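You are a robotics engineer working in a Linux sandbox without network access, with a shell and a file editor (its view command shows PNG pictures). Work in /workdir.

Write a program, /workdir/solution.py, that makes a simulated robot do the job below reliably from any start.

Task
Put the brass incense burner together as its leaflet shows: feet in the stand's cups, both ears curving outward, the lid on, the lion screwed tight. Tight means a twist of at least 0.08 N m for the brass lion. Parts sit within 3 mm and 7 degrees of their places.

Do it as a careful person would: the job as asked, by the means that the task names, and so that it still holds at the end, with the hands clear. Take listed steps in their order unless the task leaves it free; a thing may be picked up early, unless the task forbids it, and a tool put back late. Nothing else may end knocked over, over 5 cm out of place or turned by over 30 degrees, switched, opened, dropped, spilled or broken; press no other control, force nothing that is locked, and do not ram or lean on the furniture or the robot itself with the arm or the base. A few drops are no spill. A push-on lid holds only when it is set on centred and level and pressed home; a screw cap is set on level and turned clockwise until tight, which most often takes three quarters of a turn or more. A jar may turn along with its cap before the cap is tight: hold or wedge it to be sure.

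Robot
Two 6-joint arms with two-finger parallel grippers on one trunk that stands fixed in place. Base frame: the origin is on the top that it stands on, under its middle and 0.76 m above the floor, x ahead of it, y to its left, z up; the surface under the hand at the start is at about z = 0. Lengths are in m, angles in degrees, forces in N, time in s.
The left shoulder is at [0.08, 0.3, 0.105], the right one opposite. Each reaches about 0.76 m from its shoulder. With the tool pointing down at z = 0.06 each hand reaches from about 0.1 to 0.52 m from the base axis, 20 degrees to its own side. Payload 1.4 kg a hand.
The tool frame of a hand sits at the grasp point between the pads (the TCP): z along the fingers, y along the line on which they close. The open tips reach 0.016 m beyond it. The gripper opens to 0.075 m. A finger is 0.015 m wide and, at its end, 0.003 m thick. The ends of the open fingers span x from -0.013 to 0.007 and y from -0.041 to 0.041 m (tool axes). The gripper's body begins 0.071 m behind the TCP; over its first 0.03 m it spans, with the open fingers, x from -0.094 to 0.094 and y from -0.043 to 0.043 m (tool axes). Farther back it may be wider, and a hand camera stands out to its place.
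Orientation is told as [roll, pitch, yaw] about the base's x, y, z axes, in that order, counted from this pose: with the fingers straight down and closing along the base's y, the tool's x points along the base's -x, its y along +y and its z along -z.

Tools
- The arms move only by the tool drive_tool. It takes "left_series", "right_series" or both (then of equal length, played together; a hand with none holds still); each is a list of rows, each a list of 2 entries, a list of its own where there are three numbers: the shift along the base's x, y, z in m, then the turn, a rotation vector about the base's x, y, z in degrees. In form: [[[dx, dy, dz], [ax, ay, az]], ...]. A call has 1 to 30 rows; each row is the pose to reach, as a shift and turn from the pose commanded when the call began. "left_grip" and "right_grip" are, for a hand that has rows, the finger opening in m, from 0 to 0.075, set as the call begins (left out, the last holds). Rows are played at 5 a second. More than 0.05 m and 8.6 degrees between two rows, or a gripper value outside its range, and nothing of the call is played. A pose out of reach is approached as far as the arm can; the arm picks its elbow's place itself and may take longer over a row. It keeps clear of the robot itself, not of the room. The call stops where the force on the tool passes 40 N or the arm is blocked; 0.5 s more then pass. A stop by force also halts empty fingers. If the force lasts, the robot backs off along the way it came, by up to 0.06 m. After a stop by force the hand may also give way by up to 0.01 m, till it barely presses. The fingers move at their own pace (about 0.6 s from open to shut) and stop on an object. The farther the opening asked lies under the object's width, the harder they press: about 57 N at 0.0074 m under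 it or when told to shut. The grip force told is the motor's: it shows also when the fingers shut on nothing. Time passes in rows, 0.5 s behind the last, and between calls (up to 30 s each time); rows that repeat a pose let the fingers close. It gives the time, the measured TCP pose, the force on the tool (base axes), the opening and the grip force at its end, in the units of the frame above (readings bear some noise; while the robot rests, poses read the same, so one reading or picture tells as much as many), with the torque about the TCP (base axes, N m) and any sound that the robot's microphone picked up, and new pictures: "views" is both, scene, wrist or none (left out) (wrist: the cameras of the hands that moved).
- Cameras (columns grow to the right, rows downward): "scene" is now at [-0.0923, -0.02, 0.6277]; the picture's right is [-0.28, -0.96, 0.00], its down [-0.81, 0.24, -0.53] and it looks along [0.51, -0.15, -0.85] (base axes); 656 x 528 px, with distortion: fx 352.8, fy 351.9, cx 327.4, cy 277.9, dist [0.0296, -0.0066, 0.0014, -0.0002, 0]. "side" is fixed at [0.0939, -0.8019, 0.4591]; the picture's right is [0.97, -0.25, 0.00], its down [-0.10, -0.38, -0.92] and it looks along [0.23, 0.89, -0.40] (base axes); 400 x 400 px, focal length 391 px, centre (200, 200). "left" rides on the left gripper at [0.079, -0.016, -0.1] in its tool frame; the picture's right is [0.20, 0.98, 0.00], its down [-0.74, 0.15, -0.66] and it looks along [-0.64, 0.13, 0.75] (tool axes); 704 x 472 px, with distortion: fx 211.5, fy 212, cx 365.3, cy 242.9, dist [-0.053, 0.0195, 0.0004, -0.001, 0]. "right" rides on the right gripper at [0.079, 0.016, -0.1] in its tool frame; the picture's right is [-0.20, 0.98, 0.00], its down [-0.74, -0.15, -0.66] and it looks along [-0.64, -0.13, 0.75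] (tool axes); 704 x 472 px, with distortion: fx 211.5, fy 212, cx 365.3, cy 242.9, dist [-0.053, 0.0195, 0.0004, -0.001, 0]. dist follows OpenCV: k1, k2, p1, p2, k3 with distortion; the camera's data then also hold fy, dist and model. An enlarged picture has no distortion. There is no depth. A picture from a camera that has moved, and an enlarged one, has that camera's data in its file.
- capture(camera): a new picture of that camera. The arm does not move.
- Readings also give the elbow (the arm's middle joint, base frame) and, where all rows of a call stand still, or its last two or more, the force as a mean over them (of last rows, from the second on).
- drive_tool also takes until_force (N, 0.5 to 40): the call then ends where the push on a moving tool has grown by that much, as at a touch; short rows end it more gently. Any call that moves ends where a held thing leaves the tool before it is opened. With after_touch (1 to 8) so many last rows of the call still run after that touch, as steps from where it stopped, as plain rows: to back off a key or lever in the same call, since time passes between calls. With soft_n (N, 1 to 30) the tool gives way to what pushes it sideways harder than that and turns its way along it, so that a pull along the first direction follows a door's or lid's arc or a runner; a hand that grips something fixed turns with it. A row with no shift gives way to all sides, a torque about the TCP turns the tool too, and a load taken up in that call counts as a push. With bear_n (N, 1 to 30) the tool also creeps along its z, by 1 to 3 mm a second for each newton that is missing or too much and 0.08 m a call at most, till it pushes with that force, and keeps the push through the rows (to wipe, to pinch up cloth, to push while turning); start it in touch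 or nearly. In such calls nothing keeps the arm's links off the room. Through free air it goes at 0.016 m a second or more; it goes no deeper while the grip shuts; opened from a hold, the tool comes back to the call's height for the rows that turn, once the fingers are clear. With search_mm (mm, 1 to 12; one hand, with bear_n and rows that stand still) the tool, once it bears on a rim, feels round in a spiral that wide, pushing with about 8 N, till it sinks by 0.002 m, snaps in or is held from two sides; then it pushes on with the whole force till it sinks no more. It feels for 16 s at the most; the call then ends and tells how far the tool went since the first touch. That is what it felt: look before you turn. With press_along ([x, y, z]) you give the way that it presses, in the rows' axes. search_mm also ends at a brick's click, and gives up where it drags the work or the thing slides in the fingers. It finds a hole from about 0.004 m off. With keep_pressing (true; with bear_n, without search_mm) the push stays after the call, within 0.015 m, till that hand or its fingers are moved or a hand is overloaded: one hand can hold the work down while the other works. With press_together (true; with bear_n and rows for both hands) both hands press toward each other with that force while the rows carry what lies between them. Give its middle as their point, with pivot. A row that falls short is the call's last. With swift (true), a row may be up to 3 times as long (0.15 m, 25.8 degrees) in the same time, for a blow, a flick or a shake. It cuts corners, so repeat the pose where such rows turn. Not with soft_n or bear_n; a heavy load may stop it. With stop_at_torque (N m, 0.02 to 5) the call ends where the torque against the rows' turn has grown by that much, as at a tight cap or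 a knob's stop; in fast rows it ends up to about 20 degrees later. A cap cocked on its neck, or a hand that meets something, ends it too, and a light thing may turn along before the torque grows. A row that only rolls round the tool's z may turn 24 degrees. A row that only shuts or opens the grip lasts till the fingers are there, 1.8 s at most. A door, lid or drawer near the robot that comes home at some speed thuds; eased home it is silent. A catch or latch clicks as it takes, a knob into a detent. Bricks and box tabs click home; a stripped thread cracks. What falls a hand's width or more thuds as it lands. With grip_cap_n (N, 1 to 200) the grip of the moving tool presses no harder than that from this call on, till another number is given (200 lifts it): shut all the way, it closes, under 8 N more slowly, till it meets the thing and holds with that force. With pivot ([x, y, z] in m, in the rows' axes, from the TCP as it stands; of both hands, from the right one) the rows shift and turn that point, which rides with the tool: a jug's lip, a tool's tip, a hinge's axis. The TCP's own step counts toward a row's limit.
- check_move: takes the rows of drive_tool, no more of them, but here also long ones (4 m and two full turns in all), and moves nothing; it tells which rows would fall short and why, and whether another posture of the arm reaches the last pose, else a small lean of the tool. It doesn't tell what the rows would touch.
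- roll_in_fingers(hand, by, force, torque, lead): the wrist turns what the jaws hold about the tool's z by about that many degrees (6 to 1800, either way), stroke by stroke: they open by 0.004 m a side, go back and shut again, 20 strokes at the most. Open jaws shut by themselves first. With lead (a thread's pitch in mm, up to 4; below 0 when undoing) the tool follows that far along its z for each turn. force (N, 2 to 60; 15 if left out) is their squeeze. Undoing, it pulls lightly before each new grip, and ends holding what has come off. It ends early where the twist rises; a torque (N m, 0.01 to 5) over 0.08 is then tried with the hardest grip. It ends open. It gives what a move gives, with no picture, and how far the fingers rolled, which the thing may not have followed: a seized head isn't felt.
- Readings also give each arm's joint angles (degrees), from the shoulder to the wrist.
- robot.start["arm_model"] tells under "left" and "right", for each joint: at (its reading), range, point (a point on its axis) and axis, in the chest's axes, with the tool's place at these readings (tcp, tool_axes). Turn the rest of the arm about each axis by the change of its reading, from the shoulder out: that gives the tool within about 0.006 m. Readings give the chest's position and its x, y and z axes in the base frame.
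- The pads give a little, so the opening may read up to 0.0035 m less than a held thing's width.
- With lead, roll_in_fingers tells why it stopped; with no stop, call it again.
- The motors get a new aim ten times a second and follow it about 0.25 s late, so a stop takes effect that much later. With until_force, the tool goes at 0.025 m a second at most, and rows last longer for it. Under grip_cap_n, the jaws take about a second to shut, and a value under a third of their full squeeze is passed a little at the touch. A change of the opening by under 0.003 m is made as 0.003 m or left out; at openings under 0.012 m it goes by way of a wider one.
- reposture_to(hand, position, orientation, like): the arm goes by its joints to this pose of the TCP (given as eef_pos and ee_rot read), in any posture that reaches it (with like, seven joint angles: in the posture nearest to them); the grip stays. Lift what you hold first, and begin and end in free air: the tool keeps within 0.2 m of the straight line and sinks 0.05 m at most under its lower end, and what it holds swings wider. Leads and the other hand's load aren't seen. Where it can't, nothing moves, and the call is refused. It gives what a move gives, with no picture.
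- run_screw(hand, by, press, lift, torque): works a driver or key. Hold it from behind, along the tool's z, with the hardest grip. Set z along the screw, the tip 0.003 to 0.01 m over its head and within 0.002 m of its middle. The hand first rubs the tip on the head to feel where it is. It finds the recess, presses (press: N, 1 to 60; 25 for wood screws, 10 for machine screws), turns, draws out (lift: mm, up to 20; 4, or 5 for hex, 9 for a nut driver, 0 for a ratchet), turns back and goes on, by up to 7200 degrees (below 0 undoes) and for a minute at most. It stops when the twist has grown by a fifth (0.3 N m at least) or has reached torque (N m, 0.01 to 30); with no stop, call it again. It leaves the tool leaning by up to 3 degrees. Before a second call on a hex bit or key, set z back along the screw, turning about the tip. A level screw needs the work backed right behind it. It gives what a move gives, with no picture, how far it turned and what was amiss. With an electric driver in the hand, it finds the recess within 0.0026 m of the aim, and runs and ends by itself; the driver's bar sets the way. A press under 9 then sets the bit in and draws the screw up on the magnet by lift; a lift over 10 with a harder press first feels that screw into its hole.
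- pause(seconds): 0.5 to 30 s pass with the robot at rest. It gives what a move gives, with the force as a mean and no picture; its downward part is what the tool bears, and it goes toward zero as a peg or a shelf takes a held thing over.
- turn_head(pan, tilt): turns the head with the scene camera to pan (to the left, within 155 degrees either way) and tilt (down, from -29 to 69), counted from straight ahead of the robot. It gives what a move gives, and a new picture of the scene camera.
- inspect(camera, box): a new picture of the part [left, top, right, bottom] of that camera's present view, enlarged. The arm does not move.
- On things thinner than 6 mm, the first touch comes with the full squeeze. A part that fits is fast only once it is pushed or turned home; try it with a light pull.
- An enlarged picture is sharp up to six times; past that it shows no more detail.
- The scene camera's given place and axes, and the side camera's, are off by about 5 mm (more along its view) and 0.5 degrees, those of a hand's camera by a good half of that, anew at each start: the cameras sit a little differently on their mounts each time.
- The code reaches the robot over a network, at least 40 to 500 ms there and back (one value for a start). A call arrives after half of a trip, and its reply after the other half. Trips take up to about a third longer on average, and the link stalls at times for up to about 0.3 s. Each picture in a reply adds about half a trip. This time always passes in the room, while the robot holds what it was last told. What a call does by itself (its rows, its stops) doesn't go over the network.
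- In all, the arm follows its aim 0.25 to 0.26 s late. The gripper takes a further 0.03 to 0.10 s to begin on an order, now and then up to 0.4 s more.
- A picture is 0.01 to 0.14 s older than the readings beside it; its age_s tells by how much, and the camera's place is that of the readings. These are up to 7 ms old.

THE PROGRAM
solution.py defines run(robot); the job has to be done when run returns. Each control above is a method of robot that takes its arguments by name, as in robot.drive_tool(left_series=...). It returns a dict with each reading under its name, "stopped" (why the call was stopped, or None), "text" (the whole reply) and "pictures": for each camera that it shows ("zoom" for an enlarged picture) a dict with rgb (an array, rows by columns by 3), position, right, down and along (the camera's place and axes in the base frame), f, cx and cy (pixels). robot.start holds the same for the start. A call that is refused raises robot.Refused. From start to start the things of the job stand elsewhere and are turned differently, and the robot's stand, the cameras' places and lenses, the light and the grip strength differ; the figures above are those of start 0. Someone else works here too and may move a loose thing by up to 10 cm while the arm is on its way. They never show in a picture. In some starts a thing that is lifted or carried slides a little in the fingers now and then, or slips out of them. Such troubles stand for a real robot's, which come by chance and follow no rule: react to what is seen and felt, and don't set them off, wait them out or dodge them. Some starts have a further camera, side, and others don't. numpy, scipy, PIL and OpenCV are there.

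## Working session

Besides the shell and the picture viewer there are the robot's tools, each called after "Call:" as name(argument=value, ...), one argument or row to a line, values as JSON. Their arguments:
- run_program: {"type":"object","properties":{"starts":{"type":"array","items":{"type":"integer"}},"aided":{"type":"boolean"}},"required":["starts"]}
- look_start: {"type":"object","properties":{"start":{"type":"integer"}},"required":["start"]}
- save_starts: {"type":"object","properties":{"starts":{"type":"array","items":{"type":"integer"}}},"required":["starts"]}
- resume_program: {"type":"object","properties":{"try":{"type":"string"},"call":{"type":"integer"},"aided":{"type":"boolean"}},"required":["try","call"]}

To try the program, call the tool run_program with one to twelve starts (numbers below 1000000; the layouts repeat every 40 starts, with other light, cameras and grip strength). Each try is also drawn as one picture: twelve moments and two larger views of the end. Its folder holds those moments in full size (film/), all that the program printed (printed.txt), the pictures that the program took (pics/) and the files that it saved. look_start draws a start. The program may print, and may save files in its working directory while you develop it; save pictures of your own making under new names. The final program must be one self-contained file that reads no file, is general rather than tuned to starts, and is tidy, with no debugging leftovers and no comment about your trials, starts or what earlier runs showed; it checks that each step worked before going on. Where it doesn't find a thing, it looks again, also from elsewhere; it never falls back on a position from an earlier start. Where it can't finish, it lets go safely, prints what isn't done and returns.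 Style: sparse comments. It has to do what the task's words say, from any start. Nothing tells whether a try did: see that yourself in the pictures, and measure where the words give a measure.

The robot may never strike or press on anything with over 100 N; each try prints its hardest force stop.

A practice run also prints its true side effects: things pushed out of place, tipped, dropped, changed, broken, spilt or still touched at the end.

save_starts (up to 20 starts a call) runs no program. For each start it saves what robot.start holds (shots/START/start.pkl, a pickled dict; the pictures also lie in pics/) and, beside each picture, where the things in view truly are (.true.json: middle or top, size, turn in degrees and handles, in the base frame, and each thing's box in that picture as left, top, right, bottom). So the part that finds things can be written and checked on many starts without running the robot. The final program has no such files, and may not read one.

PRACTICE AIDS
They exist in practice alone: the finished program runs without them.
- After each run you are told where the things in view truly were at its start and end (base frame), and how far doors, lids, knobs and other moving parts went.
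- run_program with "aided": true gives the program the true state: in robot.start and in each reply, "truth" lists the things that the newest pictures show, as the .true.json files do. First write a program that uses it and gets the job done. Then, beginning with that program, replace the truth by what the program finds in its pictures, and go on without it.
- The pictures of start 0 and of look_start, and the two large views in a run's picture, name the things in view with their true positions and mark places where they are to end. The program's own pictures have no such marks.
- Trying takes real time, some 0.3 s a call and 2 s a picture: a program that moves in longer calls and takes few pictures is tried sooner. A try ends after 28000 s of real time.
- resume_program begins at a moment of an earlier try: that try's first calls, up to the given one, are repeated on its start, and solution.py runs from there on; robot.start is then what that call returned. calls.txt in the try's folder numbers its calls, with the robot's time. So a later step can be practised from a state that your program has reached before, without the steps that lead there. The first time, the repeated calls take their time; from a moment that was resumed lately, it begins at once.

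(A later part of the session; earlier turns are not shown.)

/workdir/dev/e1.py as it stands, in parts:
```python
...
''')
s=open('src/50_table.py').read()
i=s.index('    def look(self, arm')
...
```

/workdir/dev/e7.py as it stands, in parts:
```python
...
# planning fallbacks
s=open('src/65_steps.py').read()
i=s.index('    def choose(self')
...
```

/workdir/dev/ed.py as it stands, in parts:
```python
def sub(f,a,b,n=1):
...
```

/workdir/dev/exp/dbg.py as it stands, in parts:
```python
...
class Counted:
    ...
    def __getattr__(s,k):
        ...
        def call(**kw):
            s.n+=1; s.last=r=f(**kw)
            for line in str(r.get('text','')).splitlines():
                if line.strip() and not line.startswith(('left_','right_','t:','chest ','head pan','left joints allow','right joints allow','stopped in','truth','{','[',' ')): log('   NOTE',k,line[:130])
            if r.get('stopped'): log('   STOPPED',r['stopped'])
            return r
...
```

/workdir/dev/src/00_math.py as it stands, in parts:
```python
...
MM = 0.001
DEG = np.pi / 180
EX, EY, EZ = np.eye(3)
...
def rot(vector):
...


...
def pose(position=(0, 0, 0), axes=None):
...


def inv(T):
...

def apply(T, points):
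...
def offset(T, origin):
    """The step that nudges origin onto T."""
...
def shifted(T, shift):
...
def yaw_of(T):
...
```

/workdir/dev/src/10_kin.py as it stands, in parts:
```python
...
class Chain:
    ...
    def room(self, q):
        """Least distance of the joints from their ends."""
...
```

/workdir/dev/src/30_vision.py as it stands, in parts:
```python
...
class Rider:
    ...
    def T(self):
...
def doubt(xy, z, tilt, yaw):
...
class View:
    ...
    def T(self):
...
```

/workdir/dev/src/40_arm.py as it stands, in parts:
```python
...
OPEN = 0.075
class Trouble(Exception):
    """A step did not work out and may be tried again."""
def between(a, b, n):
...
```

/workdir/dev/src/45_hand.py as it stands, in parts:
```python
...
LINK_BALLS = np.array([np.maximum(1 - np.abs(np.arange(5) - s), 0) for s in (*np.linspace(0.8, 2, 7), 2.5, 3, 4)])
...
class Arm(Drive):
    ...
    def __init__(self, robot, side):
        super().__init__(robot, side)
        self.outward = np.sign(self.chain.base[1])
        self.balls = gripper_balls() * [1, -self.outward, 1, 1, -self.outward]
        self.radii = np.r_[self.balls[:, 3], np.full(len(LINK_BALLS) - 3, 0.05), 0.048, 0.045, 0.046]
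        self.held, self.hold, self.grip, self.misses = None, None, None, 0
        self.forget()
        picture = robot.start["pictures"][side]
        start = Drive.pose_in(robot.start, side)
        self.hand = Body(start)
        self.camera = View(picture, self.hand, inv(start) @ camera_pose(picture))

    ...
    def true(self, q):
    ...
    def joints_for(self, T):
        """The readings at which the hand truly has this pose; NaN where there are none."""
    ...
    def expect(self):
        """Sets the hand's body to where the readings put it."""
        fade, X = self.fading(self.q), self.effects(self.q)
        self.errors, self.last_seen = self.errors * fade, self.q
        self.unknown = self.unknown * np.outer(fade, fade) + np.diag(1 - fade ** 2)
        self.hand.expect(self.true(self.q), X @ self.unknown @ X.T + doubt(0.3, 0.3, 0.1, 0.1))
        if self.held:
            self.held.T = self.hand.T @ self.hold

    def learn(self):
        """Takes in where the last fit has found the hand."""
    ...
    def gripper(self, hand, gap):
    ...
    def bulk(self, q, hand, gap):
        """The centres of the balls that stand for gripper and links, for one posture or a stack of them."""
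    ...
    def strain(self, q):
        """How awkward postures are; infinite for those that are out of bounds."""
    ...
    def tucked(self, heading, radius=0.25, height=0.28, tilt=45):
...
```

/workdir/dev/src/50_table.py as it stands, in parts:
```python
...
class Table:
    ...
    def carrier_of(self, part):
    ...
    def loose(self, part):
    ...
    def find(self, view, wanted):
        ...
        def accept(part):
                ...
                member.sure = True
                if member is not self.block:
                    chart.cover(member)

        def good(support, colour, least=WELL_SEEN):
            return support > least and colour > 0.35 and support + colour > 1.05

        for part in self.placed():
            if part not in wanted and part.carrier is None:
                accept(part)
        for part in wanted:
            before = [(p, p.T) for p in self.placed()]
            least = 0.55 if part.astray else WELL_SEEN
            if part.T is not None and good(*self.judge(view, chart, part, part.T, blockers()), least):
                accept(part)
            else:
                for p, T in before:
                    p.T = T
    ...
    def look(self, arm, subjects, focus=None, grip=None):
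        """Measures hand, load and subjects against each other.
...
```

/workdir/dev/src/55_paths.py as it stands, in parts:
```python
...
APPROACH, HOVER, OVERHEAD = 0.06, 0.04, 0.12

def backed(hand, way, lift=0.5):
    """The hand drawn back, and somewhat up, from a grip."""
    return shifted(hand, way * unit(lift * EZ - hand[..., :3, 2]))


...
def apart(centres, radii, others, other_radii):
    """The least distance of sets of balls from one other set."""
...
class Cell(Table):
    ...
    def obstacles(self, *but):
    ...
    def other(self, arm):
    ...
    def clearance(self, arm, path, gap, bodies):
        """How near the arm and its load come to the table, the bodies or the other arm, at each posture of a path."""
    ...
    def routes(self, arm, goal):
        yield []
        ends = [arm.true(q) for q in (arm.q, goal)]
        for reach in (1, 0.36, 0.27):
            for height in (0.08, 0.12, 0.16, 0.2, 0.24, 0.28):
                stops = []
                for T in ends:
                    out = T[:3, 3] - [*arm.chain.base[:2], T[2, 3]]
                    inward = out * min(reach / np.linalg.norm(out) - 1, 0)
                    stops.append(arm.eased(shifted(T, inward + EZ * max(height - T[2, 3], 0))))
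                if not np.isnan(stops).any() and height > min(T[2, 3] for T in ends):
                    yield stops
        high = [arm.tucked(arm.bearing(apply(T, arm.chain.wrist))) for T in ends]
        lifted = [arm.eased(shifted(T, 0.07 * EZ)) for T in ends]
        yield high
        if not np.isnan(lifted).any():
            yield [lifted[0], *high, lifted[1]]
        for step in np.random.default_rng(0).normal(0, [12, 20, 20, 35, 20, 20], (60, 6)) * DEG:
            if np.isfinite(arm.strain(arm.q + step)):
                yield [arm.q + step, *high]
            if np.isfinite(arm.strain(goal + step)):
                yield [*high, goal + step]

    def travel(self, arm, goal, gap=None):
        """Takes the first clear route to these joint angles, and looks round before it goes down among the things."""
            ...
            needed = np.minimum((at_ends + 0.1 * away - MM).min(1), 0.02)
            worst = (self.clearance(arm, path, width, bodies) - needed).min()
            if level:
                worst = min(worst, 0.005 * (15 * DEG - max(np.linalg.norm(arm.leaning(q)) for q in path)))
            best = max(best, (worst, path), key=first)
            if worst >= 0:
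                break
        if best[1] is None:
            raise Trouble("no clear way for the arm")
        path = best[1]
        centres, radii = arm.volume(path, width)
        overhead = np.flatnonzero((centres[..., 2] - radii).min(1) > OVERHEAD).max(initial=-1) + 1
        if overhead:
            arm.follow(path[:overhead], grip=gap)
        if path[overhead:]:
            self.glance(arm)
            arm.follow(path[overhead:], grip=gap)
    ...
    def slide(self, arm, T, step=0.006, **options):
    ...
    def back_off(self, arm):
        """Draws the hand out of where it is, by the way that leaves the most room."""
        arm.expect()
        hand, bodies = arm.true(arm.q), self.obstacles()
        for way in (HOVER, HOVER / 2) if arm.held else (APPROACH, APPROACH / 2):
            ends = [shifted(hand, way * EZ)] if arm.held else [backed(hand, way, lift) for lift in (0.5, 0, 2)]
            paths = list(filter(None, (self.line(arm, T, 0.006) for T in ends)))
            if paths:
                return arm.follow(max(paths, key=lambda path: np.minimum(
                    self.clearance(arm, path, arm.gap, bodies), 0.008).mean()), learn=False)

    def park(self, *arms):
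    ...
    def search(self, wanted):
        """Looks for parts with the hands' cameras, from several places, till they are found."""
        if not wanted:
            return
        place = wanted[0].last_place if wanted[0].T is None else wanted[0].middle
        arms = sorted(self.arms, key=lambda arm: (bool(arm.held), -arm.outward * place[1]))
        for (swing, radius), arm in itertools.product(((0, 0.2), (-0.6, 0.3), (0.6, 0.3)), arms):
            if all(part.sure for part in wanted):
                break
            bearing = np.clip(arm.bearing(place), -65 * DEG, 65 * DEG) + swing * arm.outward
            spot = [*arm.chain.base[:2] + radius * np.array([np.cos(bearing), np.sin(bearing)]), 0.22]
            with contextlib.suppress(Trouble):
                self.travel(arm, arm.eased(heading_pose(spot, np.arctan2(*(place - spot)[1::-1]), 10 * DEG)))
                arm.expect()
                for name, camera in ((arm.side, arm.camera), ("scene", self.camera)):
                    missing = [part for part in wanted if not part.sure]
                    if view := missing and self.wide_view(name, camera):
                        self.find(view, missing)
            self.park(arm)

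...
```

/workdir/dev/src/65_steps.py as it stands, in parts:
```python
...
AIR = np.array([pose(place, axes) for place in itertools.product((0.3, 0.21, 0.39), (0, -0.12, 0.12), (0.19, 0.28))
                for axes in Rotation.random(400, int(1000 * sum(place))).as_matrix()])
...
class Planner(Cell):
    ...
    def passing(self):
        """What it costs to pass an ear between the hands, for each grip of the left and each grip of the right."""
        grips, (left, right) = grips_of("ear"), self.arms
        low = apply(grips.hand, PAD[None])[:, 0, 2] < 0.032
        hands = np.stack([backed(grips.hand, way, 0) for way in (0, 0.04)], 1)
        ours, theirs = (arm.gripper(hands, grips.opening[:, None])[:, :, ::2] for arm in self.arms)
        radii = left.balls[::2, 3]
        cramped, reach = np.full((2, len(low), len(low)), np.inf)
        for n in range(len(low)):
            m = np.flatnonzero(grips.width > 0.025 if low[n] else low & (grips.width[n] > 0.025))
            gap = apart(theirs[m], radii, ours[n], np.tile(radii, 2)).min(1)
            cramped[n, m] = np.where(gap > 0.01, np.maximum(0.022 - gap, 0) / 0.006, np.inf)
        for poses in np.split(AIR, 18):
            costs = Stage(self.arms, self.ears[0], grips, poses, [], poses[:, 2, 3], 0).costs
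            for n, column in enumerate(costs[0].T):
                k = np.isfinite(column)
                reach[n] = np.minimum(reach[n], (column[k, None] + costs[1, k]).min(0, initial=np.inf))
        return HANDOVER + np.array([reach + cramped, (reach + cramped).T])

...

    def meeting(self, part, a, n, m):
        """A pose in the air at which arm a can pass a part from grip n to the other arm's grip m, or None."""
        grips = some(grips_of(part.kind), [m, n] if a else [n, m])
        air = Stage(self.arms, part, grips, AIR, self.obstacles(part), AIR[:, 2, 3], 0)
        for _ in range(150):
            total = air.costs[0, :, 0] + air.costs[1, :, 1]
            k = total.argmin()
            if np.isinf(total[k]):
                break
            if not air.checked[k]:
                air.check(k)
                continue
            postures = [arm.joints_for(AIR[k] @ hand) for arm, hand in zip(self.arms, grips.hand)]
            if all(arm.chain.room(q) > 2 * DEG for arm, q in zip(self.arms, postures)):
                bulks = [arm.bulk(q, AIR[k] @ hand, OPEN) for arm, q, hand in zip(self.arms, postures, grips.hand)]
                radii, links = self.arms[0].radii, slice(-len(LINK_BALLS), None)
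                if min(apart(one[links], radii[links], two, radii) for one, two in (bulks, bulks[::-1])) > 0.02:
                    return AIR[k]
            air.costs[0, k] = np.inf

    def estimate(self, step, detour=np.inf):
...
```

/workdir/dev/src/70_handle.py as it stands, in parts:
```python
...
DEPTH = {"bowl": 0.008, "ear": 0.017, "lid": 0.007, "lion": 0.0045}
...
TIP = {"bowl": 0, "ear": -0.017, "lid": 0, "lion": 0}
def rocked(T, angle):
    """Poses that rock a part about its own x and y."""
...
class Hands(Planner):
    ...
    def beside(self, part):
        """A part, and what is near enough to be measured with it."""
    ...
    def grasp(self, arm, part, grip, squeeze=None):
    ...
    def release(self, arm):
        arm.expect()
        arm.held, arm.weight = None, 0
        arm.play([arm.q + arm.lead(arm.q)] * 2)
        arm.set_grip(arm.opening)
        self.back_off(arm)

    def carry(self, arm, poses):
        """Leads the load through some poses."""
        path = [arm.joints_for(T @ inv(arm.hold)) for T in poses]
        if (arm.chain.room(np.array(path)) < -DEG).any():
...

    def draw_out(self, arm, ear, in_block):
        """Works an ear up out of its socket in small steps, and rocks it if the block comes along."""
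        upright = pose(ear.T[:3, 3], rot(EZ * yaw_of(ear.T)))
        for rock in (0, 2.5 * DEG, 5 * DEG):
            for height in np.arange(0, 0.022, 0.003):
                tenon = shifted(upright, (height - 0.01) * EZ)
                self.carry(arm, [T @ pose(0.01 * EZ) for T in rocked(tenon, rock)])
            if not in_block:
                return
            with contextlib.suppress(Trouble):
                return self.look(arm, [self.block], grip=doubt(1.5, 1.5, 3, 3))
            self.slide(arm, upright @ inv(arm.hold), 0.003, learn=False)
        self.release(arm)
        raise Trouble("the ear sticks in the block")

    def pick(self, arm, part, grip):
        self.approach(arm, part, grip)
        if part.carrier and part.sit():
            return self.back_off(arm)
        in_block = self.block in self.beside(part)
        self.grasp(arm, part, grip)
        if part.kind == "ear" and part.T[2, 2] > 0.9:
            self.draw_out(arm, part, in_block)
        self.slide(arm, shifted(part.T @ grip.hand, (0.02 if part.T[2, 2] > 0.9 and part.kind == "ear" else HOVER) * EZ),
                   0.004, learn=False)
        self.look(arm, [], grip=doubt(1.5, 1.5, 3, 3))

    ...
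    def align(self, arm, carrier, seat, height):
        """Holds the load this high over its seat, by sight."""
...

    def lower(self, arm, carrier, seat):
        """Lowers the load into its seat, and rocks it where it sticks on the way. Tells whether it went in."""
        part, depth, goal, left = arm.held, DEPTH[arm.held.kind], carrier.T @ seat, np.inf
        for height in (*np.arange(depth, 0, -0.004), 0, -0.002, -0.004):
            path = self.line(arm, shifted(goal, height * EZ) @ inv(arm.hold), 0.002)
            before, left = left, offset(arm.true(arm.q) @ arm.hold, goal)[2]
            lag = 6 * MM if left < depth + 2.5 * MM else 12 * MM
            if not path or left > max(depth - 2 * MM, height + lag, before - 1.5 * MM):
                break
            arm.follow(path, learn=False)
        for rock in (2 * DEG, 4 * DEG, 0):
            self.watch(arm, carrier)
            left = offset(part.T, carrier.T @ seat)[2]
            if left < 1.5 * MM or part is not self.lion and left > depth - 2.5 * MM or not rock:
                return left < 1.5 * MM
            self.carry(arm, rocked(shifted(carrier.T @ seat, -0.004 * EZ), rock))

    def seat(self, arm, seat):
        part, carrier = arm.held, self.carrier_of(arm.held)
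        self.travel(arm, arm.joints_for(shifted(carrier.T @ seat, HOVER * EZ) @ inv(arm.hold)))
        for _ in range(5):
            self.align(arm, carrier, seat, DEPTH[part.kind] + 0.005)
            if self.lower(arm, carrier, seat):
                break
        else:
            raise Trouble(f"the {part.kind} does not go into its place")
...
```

View /workdir/runs/042_start68/film.png

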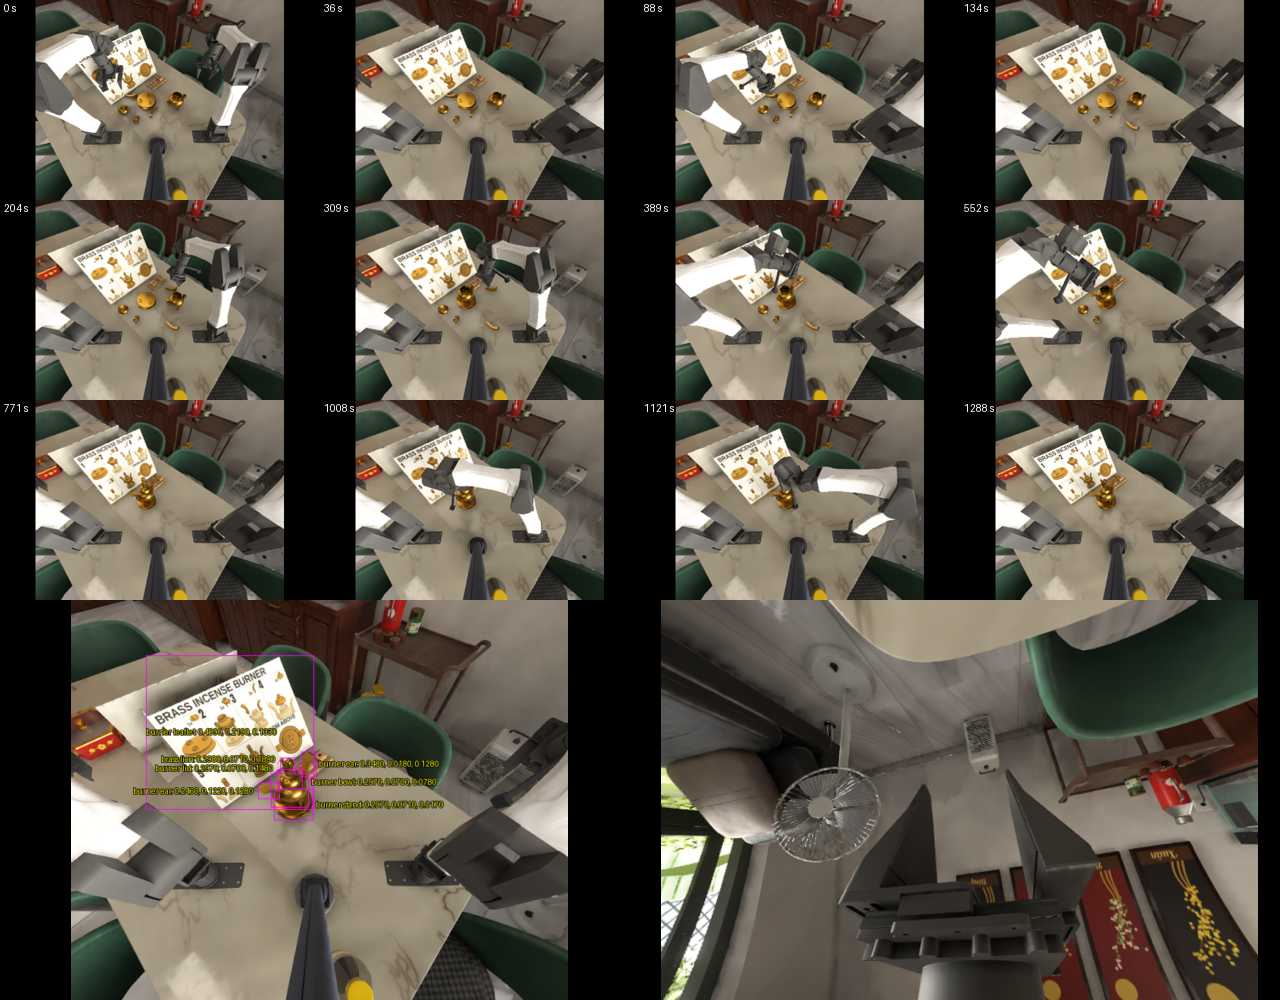

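```bash
cd /workdir/dev && cp -r src src_bak4 && cat > p1.py <<'E'
from ed import sub
sub('src/65_steps.py','''        ours, theirs = (arm.gripper(hands, grips.opening[:, None])[:, :, ::2] for arm in self.arms)
        radii = left.balls[::2, 3]
''','''        kept = (left.balls[:, 3] > 0.01) | (np.arange(len(left.balls)) % 2 == 0)
        ours, theirs = (arm.gripper(hands, grips.opening[:, None])[:, :, kept] for arm in self.arms)
        radii = left.balls[kept, 3]
        radii[-1] += 0.015  # each camera needs a free view
''')
sub('src/65_steps.py','''            postures = [arm.joints_for(AIR[k] @ hand) for arm, hand in zip(self.arms, grips.hand)]
            if all(arm.chain.room(q) > 2 * DEG for arm, q in zip(self.arms, postures)):
                bulks = [arm.bulk(q, AIR[k] @ hand, OPEN) for arm, q, hand in zip(self.arms, postures, grips.hand)]
                radii, links = self.arms[0].radii, slice(-len(LINK_BALLS), None)
                if min(apart(one[links], radii[links], two, radii) for one, two in (bulks, bulks[::-1])) > 0.02:
                    return AIR[k]
            air.costs[0, k] = np.inf
''','''            if self.can_meet(AIR[k] @ grips.hand):
                return AIR[k]
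            air.costs[0, k] = np.inf
''')
sub('src/65_steps.py','''    def meeting(self, part, a, n, m):''','''    def can_meet(self, hands):
        """Tells whether the two hands can have these poses, and each can come and go past the other."""
        ways = []
        for arm, hand in zip(self.arms, hands):
            q, back = arm.joints_for(hand), arm.joints_for(backed(hand, APPROACH, 0))
            if min(arm.chain.room(q), arm.chain.room(back)) < 2 * DEG:
                return False
            path = np.array([q, *between(back, arm.rest, 16)])
            ways.append(arm.bulk(path, np.array([arm.true(q) for q in path]), 0.05))
        radii, links = self.arms[0].radii, slice(-len(LINK_BALLS), None)
        return all(apart(one[0, links], radii[links], two[0], radii) > 0.02
                   and apart(one[1:], radii, two[0], radii).min() > 0.015 for one, two in (ways, ways[::-1]))

    def meeting(self, part, a, n, m):''')
sub('src/45_hand.py','''        if self.held:
            return self.tucked(-self.outward * 20 * DEG, 0.2, 0.16, 20)
        return self.tucked(self.outward * 50 * DEG, 0.2, 0.25, 35)
''','''        return self.tucked(-self.outward * 20 * DEG, 0.2, 0.16, 20) if self.held else self.rest
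''')
sub('src/45_hand.py','''        self.held, self.hold, self.grip, self.misses = None, None, None, 0
''','''        self.held, self.hold, self.grip, self.misses = None, None, None, 0
        self.rest = self.tucked(self.outward * 50 * DEG, 0.2, 0.25, 35)
''')
sub('src/55_paths.py','''            if np.isfinite(arm.strain(arm.q + step)):
                yield [arm.q + step, *high]
            if np.isfinite(arm.strain(goal + step)):
                yield [*high, goal + step]
''','''            if np.isfinite(arm.strain(arm.q + step)):
                yield from ([arm.q + step], [arm.q + step, *high])
            if np.isfinite(arm.strain(goal + step)):
                yield from ([goal + step], [*high, goal + step])
''')
sub('src/55_paths.py','''            raise Trouble("no clear way for the arm")''','''            raise Blocked(f"there is no clear way for the {arm.side} arm")''')
sub('src/55_paths.py','''def backed(hand''','''class Blocked(Trouble):
    """An arm has stayed where it is, for want of a clear way."""


def backed(hand''')
sub('src/55_paths.py','''        hand, bodies = arm.true(arm.q), self.obstacles()
        for way''','''        hand, bodies = arm.true(arm.q), self.obstacles()
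        if self.clearance(arm, [arm.q], arm.gap, bodies)[0] > 0.025:
            return
        for way''')
sub('src/89_job.py','''                self.back_off(arm)
                self.park(arm)

    def work''','''                self.back_off(arm)
                with contextlib.suppress(Blocked):
                    self.park(arm)

    def work''')
sub('src/50_table.py','''            if part not in wanted and part.carrier is None:
                accept(part)''','''            if part.sure and part.carrier is None:
                accept(part)''')
sub('src/55_paths.py','''                    missing = [part for part in wanted if not part.sure]
''','''                    missing = [part for part in self.parts if self.loose(part) and not part.sure]
''')
sub('src/70_handle.py','''    def draw_out(self, arm, ear, in_block):
        """Works an ear up out of its socket in small steps, and rocks it if the block comes along."""
        upright = pose(ear.T[:3, 3], rot(EZ * yaw_of(ear.T)))
        for rock in (0, 2.5 * DEG, 5 * DEG):
            for height in np.arange(0, 0.022, 0.003):
                tenon = shifted(upright, (height - 0.01) * EZ)
                self.carry(arm, [T @ pose(0.01 * EZ) for T in rocked(tenon, rock)])
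            if not in_block:
                return
            with contextlib.suppress(Trouble):
                return self.look(arm, [self.block], grip=doubt(1.5, 1.5, 3, 3))
            self.slide(arm, upright @ inv(arm.hold), 0.003, learn=False)
        self.release(arm)
        raise Trouble("the ear sticks in the block")
''','''    def draw_out(self, arm, ear, block):
        """Works an ear up out of its socket in small steps, and rocks it if it sticks there."""
        upright = pose(ear.T[:3, 3], rot(EZ * yaw_of(ear.T)))
        for rock in (0, 2.5 * DEG, 5 * DEG):
            for height in np.arange(0, 0.034, 0.003):
                tenon = shifted(upright, (height - 0.01) * EZ)
                self.carry(arm, [T @ pose(0.01 * EZ) for T in rocked(tenon, rock)])
                lifted = offset(arm.true(arm.q) @ arm.hold, upright)[2]
                if lifted > 0.021 or height - lifted > 0.014:
                    break
            with contextlib.suppress(Trouble):
                self.look(arm, block, grip=doubt(1.5, 1.5, 3, 3))
                if offset(ear.T, upright)[2] > 0.016:
                    return
            self.slide(arm, upright @ inv(arm.hold), 0.003, learn=False)
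        self.release(arm)
        raise Trouble("the ear sticks in its socket")
''')
sub('src/70_handle.py','''        in_block = self.block in self.beside(part)
        self.grasp(arm, part, grip)
        if part.kind == "ear" and part.T[2, 2] > 0.9:
            self.draw_out(arm, part, in_block)
        self.slide(arm, shifted(part.T @ grip.hand, (0.02 if part.T[2, 2] > 0.9 and part.kind == "ear" else HOVER) * EZ),
                   0.004, learn=False)
''','''        block, end = [p for p in self.beside(part) if p is self.block], shifted(part.T @ grip.hand, HOVER * EZ)
        self.grasp(arm, part, grip)
        if part.kind == "ear" and part.T[2, 2] > 0.9:
            self.draw_out(arm, part, block)
        self.slide(arm, end, 0.004, learn=False)
''')
sub('src/70_handle.py','''    def lower(self, arm, carrier, seat):
        """Lowers the load into its seat, and rocks it where it sticks on the way. Tells whether it went in."""
        part, depth, goal, left = arm.held, DEPTH[arm.held.kind], carrier.T @ seat, np.inf
''','''    def lower(self, arm, carrier, seat, drift):
        """Lowers the load into its seat, against a drift that is expected on the way. Tells whether it went in."""
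        part, depth, goal, left = arm.held, DEPTH[arm.held.kind], shifted(carrier.T @ seat, -drift), np.inf
''')
sub('src/70_handle.py','''        part, carrier = arm.held, self.carrier_of(arm.held)
        self.travel(arm, arm.joints_for(shifted(carrier.T @ seat, HOVER * EZ) @ inv(arm.hold)))
        for _ in range(5):
            self.align(arm, carrier, seat, DEPTH[part.kind] + 0.005)
            if self.lower(arm, carrier, seat):
                break
''','''        part, carrier, drift = arm.held, self.carrier_of(arm.held), np.zeros(3)
        self.travel(arm, arm.joints_for(shifted(carrier.T @ seat, HOVER * EZ) @ inv(arm.hold)))
        for _ in range(5):
            self.align(arm, carrier, seat, DEPTH[part.kind] + 0.005)
            if self.lower(arm, carrier, seat, drift):
                break
            miss = apply(part.T - carrier.T @ seat, TIP[part.kind] * EZ)
            drift[:2] = np.clip(drift + 0.6 * miss, -2.5 * MM, 2.5 * MM)[:2]
''')
E
python3 p1.py; cat src/00_math.py | sed -n 1,81p; grep -n "lower\|draw_out\|back_off" exp/dbg.py
```

```text
import collections
import contextlib
import functools
import itertools
import operator
import types

import cv2
import numpy as np
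from scipy.linalg import block_diag
from scipy.spatial import ConvexHull, cKDTree
from scipy.spatial.distance import cdist
from scipy.spatial.transform import Rotation

MM = 0.001
DEG = np.pi / 180
EX, EY, EZ = np.eye(3)
AROUND = np.vstack([np.eye(3), -np.eye(3)])
first = operator.itemgetter(0)


# ---------------------------------------------------------------- poses

def unit(v):
    v = np.asarray(v, float)
    return v / np.maximum(np.linalg.norm(v, axis=-1, keepdims=True), 1e-12)


def wrap(angle, period=2 * np.pi):
    return (angle + period / 2) % period - period / 2


def rot(vector):
    return cv2.Rodrigues(np.asarray(vector, float))[0]


def rotvec(matrix):
    return Rotation.from_matrix(matrix).as_rotvec()


def pose(position=(0, 0, 0), axes=None):
    out = np.eye(4)
    out[:3, 3] = position
    if axes is not None:
        out[:3, :3] = axes
    return out


def inv(T):
    return pose(-T[:3, :3].T @ T[:3, 3], T[:3, :3].T)


def apply(T, points):
    if T.ndim == 2:
        return np.asarray(points) @ T[:3, :3].T + T[:3, 3]
    return points @ np.swapaxes(T[..., :3, :3], -1, -2) + T[..., None, :3, 3]


def nudge(T, step):
    """T shifted by step[:3] and turned about its own origin by step[3:], in outer axes."""
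    return pose(T[:3, 3] + step[:3], rot(step[3:]) @ T[:3, :3])


def offset(T, origin):
    """The step that nudges origin onto T."""
    return np.r_[T[:3, 3] - origin[:3, 3], rotvec(T[:3, :3] @ origin[:3, :3].T)]


def lever(arm):
    """Turns a step about one origin into the same step about an origin that lies arm from it."""
    return np.block([[np.eye(3), np.cross(np.eye(3), arm).T], [np.zeros((3, 3)), np.eye(3)]])


def shifted(T, shift):
    T = T.copy()
    T[..., :3, 3] += shift
    return T


def yaw_of(T):
    return np.arctan2(T[1, 0], T[0, 0])Traceback (most recent call last):
  File "/workdir/dev/p1.py", line 2, in <module>
    sub('src/65_steps.py','''        ours, theirs = (arm.gripper(hands, grips.opening[:, None])[:, :, ::2] for arm in self.arms)
    ~~~^^^^^^^^^^^^^^^^^^^^^^^^^^^^^^^^^^^^^^^^^^^^^^^^^^^^^^^^^^^^^^^^^^^^^^^^^^^^^^^^^^^^^^^^^^^^^^^^^^^^^^^^^^^^^^^^^^^^^^^^^
            radii = left.balls[::2, 3]
            ^^^^^^^^^^^^^^^^^^^^^^^^^^
    ...<3 lines>...
            radii[-1] += 0.015  # each camera needs a free view
            ^^^^^^^^^^^^^^^^^^^^^^^^^^^^^^^^^^^^^^^^^^^^^^^^^^^
    ''')
    ^^^^
  File "/workdir/dev/ed.py", line 2, in sub
    s=open('/workdir/dev/src/'+f).read(); assert s.count(a)>=1,(f,a)
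      ~~~~^^^^^^^^^^^^^^^^^^^^^^^
FileNotFoundError: [Errno 2] No such file or directory: '/workdir/dev/src/src/65_steps.py'
```

```bash
cd /workdir/dev && sed -i "s#sub('src/#sub('#" p1.py && python3 p1.py && sed -n 150,260p exp/dbg.py; cat t34.py; cat mkd.sh
```

```text
from t31 import *
for n,c in cells([int(a) for a in sys.argv[1:]],Screwing):
    out=[]; t0=time.time(); play_out(c,out); t1=time.time(); sw=c.sweeps(); best={}
    for s in sw:
        if s.arm.side not in best or s.high-s.low>best[s.arm.side].high-best[s.arm.side].low: best[s.arm.side]=s
    print(n,'%.0f+%.0fs'%(t1-t0,time.time()-t1),' '.join(o.split()[0][:2]+o.split()[1]+('P' if 'PASS' in o else 'D' if 'DOWN' in o else '') for o in out),'|',*['%s t%.0f %.0f..%.0f (%.0f)'%(k[0],s.tilt/DEG,s.low/DEG,s.high/DEG,(s.high-s.low)/DEG) for k,s in best.items()],flush=True)
#!/bin/bash
cd /workdir/dev; cat src/[0-8]*.py exp/dbg.py exp/full.py > ../solution.py
for a in "$@"; do echo "$a" >> ../solution.py; done
python3 -c "import ast;ast.parse(open('/workdir/solution.py').read())" && echo built
```

```bash
cd /workdir/dev && cat exp/full.py; export OMP_NUM_THREADS=1 OPENBLAS_NUM_THREADS=1; (python3 t34.py $(seq 0 14) > /tmp/a.txt 2>&1 &) ; timeout 560 python3 t34.py $(seq 15 29) > /tmp/b.txt 2>&1; cat /tmp/a.txt /tmp/b.txt
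```

```text
import traceback
def tl(H): return '%.0f'%(np.sign(-H[2,0]+1e-9)*np.arccos(np.clip(-H[2,2],-1,1))/DEG)
def describe(m,P):
    s='%.1f %s w%.0f z%.0f t%s>%s'%(m.cost,m.arm.side[0],m.grip.width/MM,apply(m.grip.hand,PAD)[2]/MM,tl(P@m.grip.hand),tl(m.target@m.grip.hand))
    return s+(' PASS@%s'%(m.target[:3,3]*100).round().astype(int) if m.taken else '' if m.seat is not None else ' DOWN %s'%(m.target[:2,3]*100).round())
_tinit=Trouble.__init__
def tinit(self,*a):
    _tinit(self,*a); log('TROUBLE',*a,'@','<'.join(f.name for f in traceback.extract_stack()[-2:-7:-1]))
Trouble.__init__=tinit
def wrapm(C,name,pre=None,post=None):
    f=getattr(C,name)
    def g(self,*a,**k):
        if pre: pre(self,*a,**k)
        t0=time.process_time(); r=f(self,*a,**k)
        if post: post(self,r,time.process_time()-t0,*a,**k)
        return r
    setattr(C,name,g)
NCK=[0]
_glance=Table.glance
def glance(self,arm):
    global fit
    f0=fit; S=[]
    def f(views,bodies,*a,**k):
        r=f0(views,bodies,*a,**k); S.append('%s%s%.2f'%(next(n for n in SHAPES if SHAPES[n] is bodies[0].shape)[:3],'W' if views[0].body is arm.hand else 'S',max(r.values(),default=-1))); return r
    fit=f; t0=time.process_time()
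    try: _glance(self,arm)
    finally: fit=f0; log('  glance',arm.side[0],*S,'%.1fs'%(time.process_time()-t0))
Table.glance=glance
def ckpt(self,*a,**k):
    NCK[0]+=1; save(self,'%02d'%NCK[0])
wrapm(Job,'advance',ckpt); wrapm(Job,'screw',ckpt)
wrapm(Job,'choose',None,lambda c,r,t,steps: log('MOVE',r[0].kind,describe(r[1],r[0].T) if r[1] else 'none - -','%.0fs'%t))
for nm in ('stand_up','shove','find_load','calibrate','hand_over','put_down','seat','withdraw','let_go','lose','draw_out','enter','leave'):
    wrapm(Job,nm,lambda c,*a,nm=nm,**k: log(nm,*[x.side for x in a if isinstance(x,Arm)],*['%s t%.0f %.0f..%.0f'%(x.arm.side,x.tilt/DEG,x.low/DEG,x.high/DEG) for x in a if isinstance(x,Sweep)]))
wrapm(Job,'search',lambda c,w: w and log('search',*[p.kind for p in w]))
wrapm(Job,'grasp',None,lambda c,r,t,arm,part,grip,*a: log('  grasp',part.kind,'gap %.1f of %.1f'%(arm.gap/MM,grip.width/MM)))
wrapm(Job,'lower',None,lambda c,r,t,arm,carrier,seat: log('  lower',r,offset(arm.held.T,carrier.T@seat)/U))
wrapm(Job,'align',None,lambda c,r,t,arm,carrier,seat,h: log('  align',offset(arm.held.T,shifted(carrier.T@seat,h*EZ))/U))
wrapm(Part,'sit',None,lambda p,r,t: (p.kind!='lion' or not r) and log('  sit',p.kind,r,offset(inv(p.carrier.T)@p.T,min(SEATS[p.kind],key=lambda s:np.abs(s-inv(p.carrier.T)@p.T).sum()))/U))
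wrapm(Job,'stroke',None,lambda c,r,t,sw,angle,sq,push: log('  stroke %.0f push %d'%(angle/DEG,push)))
wrapm(Job,'watch_lion',None,lambda c,r,t,arm: log('  lion head %.0f yaw %.1f vents %.1f gap %.2f sup %.2f'%(c.heading/DEG,yaw_of(c.lion.T)/DEG,wrap(r,VENT_ANGLE)/DEG,c.lion.seat[2,3]/MM-KNOB_TOP,c.lion.support),'true',tyaw(c,'lion'),tyaw(c,'lid'),'%.1fs'%t))
def tyaw(c,n):
    T=c.robot.last.get('truth') or []
    T=T['things'] if isinstance(T,dict) else T
    return next((t['yaw'] for t in T if t['name'].endswith(n)),None)
wrapm(Arm,'set_grip',None,lambda a,r,t,g,**k: g==0 and log('   shut',a.side,'%.1f'%(a.gap/MM),a.reply[a.side+'_grasp_force']))
wrapm(Job,'travel',None,lambda c,r,t,a,*x,**k: a.held and log('   carried gap %.1f'%(a.gap/MM)))
_run=run
def run(robot):
    global Job
    resume=globals().get('RESUME')
    if resume:
        J=Job; c=restore(J,robot,resume); NCK[0]=50; return again(c)
    R=Counted(robot)
    try: _run(R)
    except BaseException:
        log('CRASH',traceback.format_exc()); raise
    finally: log('END calls',R.n,'cpu %.0f'%time.process_time(),CELL[0] and CELL[0].undone())
def again(job):
    mishaps=(Trouble, job.robot.Refused)
    once=[1] if not globals().get('SURVEY') else []; sv=job.survey
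    def survey():
        if once: once.pop()
        else: sv()
    job.survey=survey
    for attempt in range(globals().get('ATTEMPTS',20)):
        try:
            if attempt: job.withdraw()
            job.work(); break
        except mishaps as trouble: print("Trying again:", trouble)
    log('END calls',job.robot.n,job.undone())
0 50+9s ea12.9D bo0.0 ea0.0 ea6.9P ea0.7 li0.0 li4.5 | l t44 -133..11 (144) r t30 -16..128 (144)
1 54+7s bo0.5 ea0.0 ea7.4P ea1.2 li0.0 li3.6 | l t44 -116..28 (144) r t51 -18..120 (138)
2 40+7s bo0.3 ea8.0P ea0.5 ea0.5 li0.0 li0.2 | l t51 -123..9 (132) r t30 -34..110 (144)
3 50+8s bo0.5 ea0.1 ea9.5P ea4.7P ea0.2 li0.0 li0.5 | l t44 -116..22 (138) r t44 -24..114 (138)
4 73+8s li5.5D bo0.1 ea8.4P ea0.3 ea0.1 li0.0 li0.2 | l t51 -120..18 (138) r t44 -28..116 (144)
5 77+11s li5.9D bo0.2 ea8.3P ea1.0 ea0.8 li0.0 li0.9 | l t37 -114..30 (144) r t51 -14..124 (138)
6 80+11s li6.2D bo0.3 ea0.0 ea6.3P ea0.0 li0.0 li1.1 | l t44 -116..28 (144) r t51 -17..121 (138)
15 56+5s bo0.2 ea0.0 ea9.4P ea4.7P ea0.1 li0.0 li3.3 | l t44 -121..17 (138) r t44 -27..117 (144)
16 62+5s bo0.2 ea0.1 ea9.7P ea0.6 li0.1 li3.3 | l t44 -115..29 (144) r t51 -18..120 (138)
17 57+5s bo0.6 ea0.0 ea9.3P ea4.6P ea0.0 li0.0 li3.9 | l t44 -115..29 (144) r t51 -17..121 (138)
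18 46+7s bo0.2 ea0.0 ea9.2P ea4.7P ea0.1 li0.0 li1.6 | l t51 -119..19 (138) r t51 -27..117 (144)
19 78+7s bo0.1 ea0.0 ea6.1P ea0.9 li0.0 li1.4 | l t51 -115..29 (144) r t51 -19..119 (138)
20 66+8s ea13.1D bo0.2 ea3.2 ea6.4P ea0.1 li0.0 li0.3 | l t44 -120..18 (138) r t44 -27..117 (144)
21 52+8s bo0.2 ea0.0 ea7.4P ea1.3 li0.0 li4.5 | l t30 -116..28 (144) r t51 -12..126 (138)
22 74+8s ea10.0D bo0.3 ea0.0 ea3.7 li0.0 li1.2 | l t51 -120..18 (138) r t44 -29..115 (144)
```

```bash
cd /workdir/dev && sed -i "s/lambda c,r,t,arm,carrier,seat: log('  lower'/lambda c,r,t,arm,carrier,seat,drift: log('  lower'/" exp/full.py && sed -i "s/if line.strip() and not line.startswith((/if line.strip() and k not in ('inspect','capture') and not line.startswith((/" exp/dbg.py && export OMP_NUM_THREADS=1 OPENBLAS_NUM_THREADS=1; timeout 570 python3 t34.py $(seq 23 29) > /tmp/b.txt 2>&1; cat /tmp/a.txt /tmp/b.txt; cat src/80_screw.py
```

```text
0 50+9s ea12.9D bo0.0 ea0.0 ea6.9P ea0.7 li0.0 li4.5 | l t44 -133..11 (144) r t30 -16..128 (144)
1 54+7s bo0.5 ea0.0 ea7.4P ea1.2 li0.0 li3.6 | l t44 -116..28 (144) r t51 -18..120 (138)
2 40+7s bo0.3 ea8.0P ea0.5 ea0.5 li0.0 li0.2 | l t51 -123..9 (132) r t30 -34..110 (144)
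3 50+8s bo0.5 ea0.1 ea9.5P ea4.7P ea0.2 li0.0 li0.5 | l t44 -116..22 (138) r t44 -24..114 (138)
4 73+8s li5.5D bo0.1 ea8.4P ea0.3 ea0.1 li0.0 li0.2 | l t51 -120..18 (138) r t44 -28..116 (144)
5 77+11s li5.9D bo0.2 ea8.3P ea1.0 ea0.8 li0.0 li0.9 | l t37 -114..30 (144) r t51 -14..124 (138)
6 80+11s li6.2D bo0.3 ea0.0 ea6.3P ea0.0 li0.0 li1.1 | l t44 -116..28 (144) r t51 -17..121 (138)
7 75+6s bo0.2 ea6.2P ea0.3 ea0.2 li0.0 li2.8 | l t44 -115..23 (138) r t44 -24..114 (138)
8 64+8s ea12.3D bo0.7 ea5.8P ea0.0 ea0.1 li0.0 li4.4 | l t44 -144..-57 (87) r t23 -3..129 (132)
9 67+8s bo1.1 ea5.7P ea0.0 ea0.0 li0.0 li9.3D li4.0 | l t37 -150..-57 (93) r t23 26..143 (117)
10 82+10s bo0.3 ea0.1 ea9.4P ea4.6P ea0.0 li0.0 li3.2 | l t44 -116..28 (144) r t51 -18..120 (138)
11 78+8s ea13.1D bo0.1 ea0.1 ea7.0P ea0.9 li0.0 li3.8 | l t58 -117..9 (126) r t37 -40..104 (144)
12 61+10s bo0.4 ea0.0 ea6.4P ea1.5 li0.0 li2.1 | l t30 -115..29 (144) r t51 -12..126 (138)
13 75+8s bo0.2 ea0.1 ea8.3P ea0.9 li0.0 li1.2 | l t44 -114..30 (144) r t51 -18..120 (138)
14 48+9s bo0.2 ea0.1 ea0.1 li0.1 li3.7 | l t30 -136..8 (144) r t30 -8..136 (144)
23 56+10s bo0.2 ea1.5 ea0.1 li0.9 li10.0 | l t30 -127..17 (144) r t44 -2..136 (138)
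24 89+12s li9.8D bo1.3 ea0.0 ea10.5P ea0.3 li0.1 li3.7 | l t23 -131..7 (138) r t23 7..133 (126)
25 57+10s bo0.1 ea0.0 ea6.6P ea0.1 li0.0 li3.2 | l t44 -116..28 (144) r t51 -17..121 (138)
26 88+9s ea8.4D bo0.3 ea0.0 ea1.3 li0.0 li1.5 | l t44 -116..28 (144) r t51 -18..120 (138)
27 80+8s bo0.1 ea0.0 ea9.3P ea4.5P ea0.0 li0.0 li3.2 | l t37 -110..34 (144) r t58 -16..122 (138)
28 85+9s ea12.9D ea12.8D bo0.7 ea4.7P ea0.1 ea5.2 li0.0 li2.4 | l t30 -115..29 (144) r t51 -11..127 (138)


# ---------------------------------------------------------------- screwing the lion on

Sweep = collections.namedtuple("Sweep", "arm tilt low high entry")
SWING_GAP = 0.06
# How far off the lion's length the fingers may shut. Beyond the first angle they nudge its snout round.
WINDOWS = np.radians([24, 38, 55])
VENT_ANGLE = 30 * DEG
# Squeeze and downward push. Under the firm push the lid turns along only at about twice the twist asked for.
LIGHT, FIRM = (20, 4), (35, 13)


def vent_phase(views, lid, blockers):
    """How the lid is turned, told by its ring of dark vents and so only within their spacing."""
    turn, total = np.arange(0, 360, 2) * DEG, 0
    ring = np.c_[np.cos(turn), np.sin(turn), np.ones_like(turn)]
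    points, normals = apply(lid.T, ring * [0.0232, 0.0232, 0.0233]), ring * [0.66, 0.66, 0.75] @ lid.T[:3, :3].T
    for view in views:
        seen = ((unit(view.T[:3, 3] - points) * normals).sum(1) > 0.25) & ~view.hidden(points + 1.5 * MM * normals, blockers)
        bright = np.log(cv2.remap(view.smooth(2).max(2), view.project(points)[None].astype(np.float32), None,
                                  cv2.INTER_LINEAR)[0] + 8)
        dark = np.clip(np.minimum(np.roll(bright, 4), np.roll(bright, -4)) - bright, 0, 0.5)
        total += (dark * seen * np.exp(2j * np.pi * (turn + yaw_of(lid.T)) / VENT_ANGLE)).sum()
    return np.angle(total) / (2 * np.pi) * VENT_ANGLE


class Screwing(Hands):
    """The wrists cannot point straight down at the lion, so a leaning hand swings round it stroke by stroke."""

    def __init__(self, robot):
        super().__init__(robot)
        self.tight, self.heading, self.visited = False, 0, []

    def round_lion(self, heading, tilt):
        """The hand's pose with the lion's base between the fingertips."""
        height = self.lion.seat[2, 3] + 0.007
        return heading_pose(apply(self.lid.T, height * EZ), heading, tilt) @ pose(-np.array([1, 0, 10]) * MM)

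    def sweeps(self):
        """The ranges of heading through which a hand can swing round the lion."""
        bodies, found = self.obstacles(self.lion, self.lid), []
        for arm, tilt in itertools.product(self.arms, np.radians([23, 30, 37, 44, 51, 58])):
            headings = arm.bearing(self.lion.middle) + np.radians(np.arange(-96, 97, 3))
            free = []
            for back in (0, APPROACH):
                path = np.array([arm.joints_for(backed(self.round_lion(h, tilt), back)) for h in headings])
                fine = np.isfinite(arm.strain(path))
                if fine.any():
                    fine[fine] = self.clearance(arm, path[fine], SWING_GAP, bodies) > 0.004
                free.append(fine)
            for run in np.split(np.arange(len(headings)), np.flatnonzero(np.diff(free[0])) + 1):
                entries = headings[run[free[0][run] & free[1][run]]]
                if len(entries):
                    found.append(Sweep(arm, tilt, headings[run[0]], headings[run[-1]], entries[len(entries) // 2]))
        return found

    def stroke_room(self, sweep, window):
        """How long a stroke can be that begins where the fingers pass the lion's snout and tail."""
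        off = wrap(sweep.high + np.pi / 2 - yaw_of(self.lion.T), np.pi)
        return sweep.high - sweep.low - (0 if abs(off) <= window else (off - window) % np.pi)

    def next_sweep(self, sweeps, present):
        for window in WINDOWS:
            rooms = {sweep: room for sweep in sweeps if (room := self.stroke_room(sweep, window)) > 14 * DEG}
            if rooms:
                return max(rooms, key=lambda s: 9 * (s is present) + min(rooms[s], 40 * DEG) + 0.3 * (s.high - s.low)), window
        raise Trouble("no hand can turn the lion")

    def watch_lion(self, arm):
        """Measures the lion on the lid. Returns how it is turned against the vents."""
        lion = self.lion
        views = self.look(arm, [self.lid, lion, self.bowl, *self.ears], [self.lid, lion])
        self.visited.append(self.heading)
        blockers, results = [*self.placed(), *self.screens()], []
        for turns in ((0, 15, -15), range(30, 345, 15)):
            for turn in turns:
                lion.expect(self.lid.T @ lion.seat @ turned(turn), doubt(0.4, 0.7, 0.5, 30))
                support = fit(views, [lion], [lion], blockers, (3, 2, 1.2, 0.8))
                results.append((support.get((views[0], lion), 0), lion.T))
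            lion.support, lion.T = max(results, key=first)
            if lion.support > 0.5:
                break
        if lion.support < 0.3 or not lion.sit():
            raise Trouble("the lion has left its thread")
        return yaw_of(lion.T) - vent_phase(views, self.lid, blockers)

    def swing(self, sweep, end, **options):
        headings = between(self.heading, end, int(abs(end - self.heading) / (4 * DEG)) + 1)
        path = [sweep.arm.joints_for(self.round_lion(heading, sweep.tilt)) for heading in headings]
        if (sweep.arm.chain.room(np.array(path)) < -DEG).any():
            raise Trouble("a pose is out of reach")
        sweep.arm.follow(path, **options)
        self.heading = end

    def swing_open(self, sweep, end):
        """Swings the open fingers to a heading, and stops to look where they have not been before."""
        for heading in between(self.heading, end, int(abs(end - self.heading) / (40 * DEG)) + 1)[:-1]:
            if min(abs(heading - other) for other in self.visited) > 25 * DEG:
                self.swing(sweep, heading)
                self.watch_lion(sweep.arm)
        self.swing(sweep, end)
        return self.watch_lion(sweep.arm)

    def enter(self, sweep):
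        arm, self.heading, self.visited = sweep.arm, sweep.entry, []
        self.travel(arm, arm.joints_for(backed(self.round_lion(sweep.entry, sweep.tilt), APPROACH)), SWING_GAP)
        for way in (0.025, 0):
            self.watch_lion(arm)
            self.slide(arm, backed(self.round_lion(sweep.entry, sweep.tilt), way))
        self.swing_open(sweep, sweep.low)

    def leave(self, sweep):
        self.swing(sweep, sweep.entry)
        self.back_off(sweep.arm)
        self.park(sweep.arm)

    def stroke(self, sweep, angle, squeeze, push):
        """Grips the lion, turns it clockwise while pushing down, and lets go."""
        arm, start = sweep.arm, self.heading
        arm.settle(arm.joints_for(self.round_lion(start, sweep.tilt)), PAD, 0.8 * MM, 4)
        arm.set_grip(0, grip_cap_n=squeeze)
        if not 0.018 < arm.gap < 0.042:
            raise Trouble("the fingers missed the lion")
        arm.play([arm.q + arm.lead(arm.q, force) for force in between(0, push, 3)])
        self.swing(sweep, start - angle, push=push)
        arm.set_grip(SWING_GAP)
        self.lion.T = nudge(self.lion.T, np.r_[0, 0, 0, -angle * EZ])
        self.lion.seat = self.lion.seat @ turned(-angle / DEG)

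    def screw(self):
        """Turns the lion down till, pressed firmly, it twice takes the lid along instead of turning on it."""
        sweeps, sweep, firm, held_fast = self.sweeps(), None, False, 0
        for _ in range(70):
            best, window = self.next_sweep(sweeps, sweep)
            if best is not sweep:
                if sweep:
                    self.leave(sweep)
                self.enter(best)
            sweep, room = best, max(self.stroke_room(best, window), 0)
            before = self.swing_open(sweep, sweep.low + room)
            gap = self.lion.seat[2, 3] - KNOB_TOP * MM
            firm = firm or gap < 0.8 * MM
            angle = min(room, 47 * DEG) if firm else room
            self.stroke(sweep, angle, *(FIRM if firm else LIGHT))
            dragged = abs(wrap(self.watch_lion(sweep.arm) - before, VENT_ANGLE)) < 4.5 * DEG
            if abs(wrap(angle - 2 * DEG, VENT_ANGLE)) > 9 * DEG and angle > 10 * DEG and window == WINDOWS[0]:
                held_fast = held_fast + 1 if dragged and firm else 0
                firm = firm or dragged
            if held_fast == 2:
                self.tight = gap < 1.5 * MM
                break
        self.leave(sweep)
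        if not self.tight:
            raise Trouble("the lion does not run down its thread")
```

```bash
cd /workdir/dev && ./mkd.sh ATTEMPTS=12
```

```text
built
```

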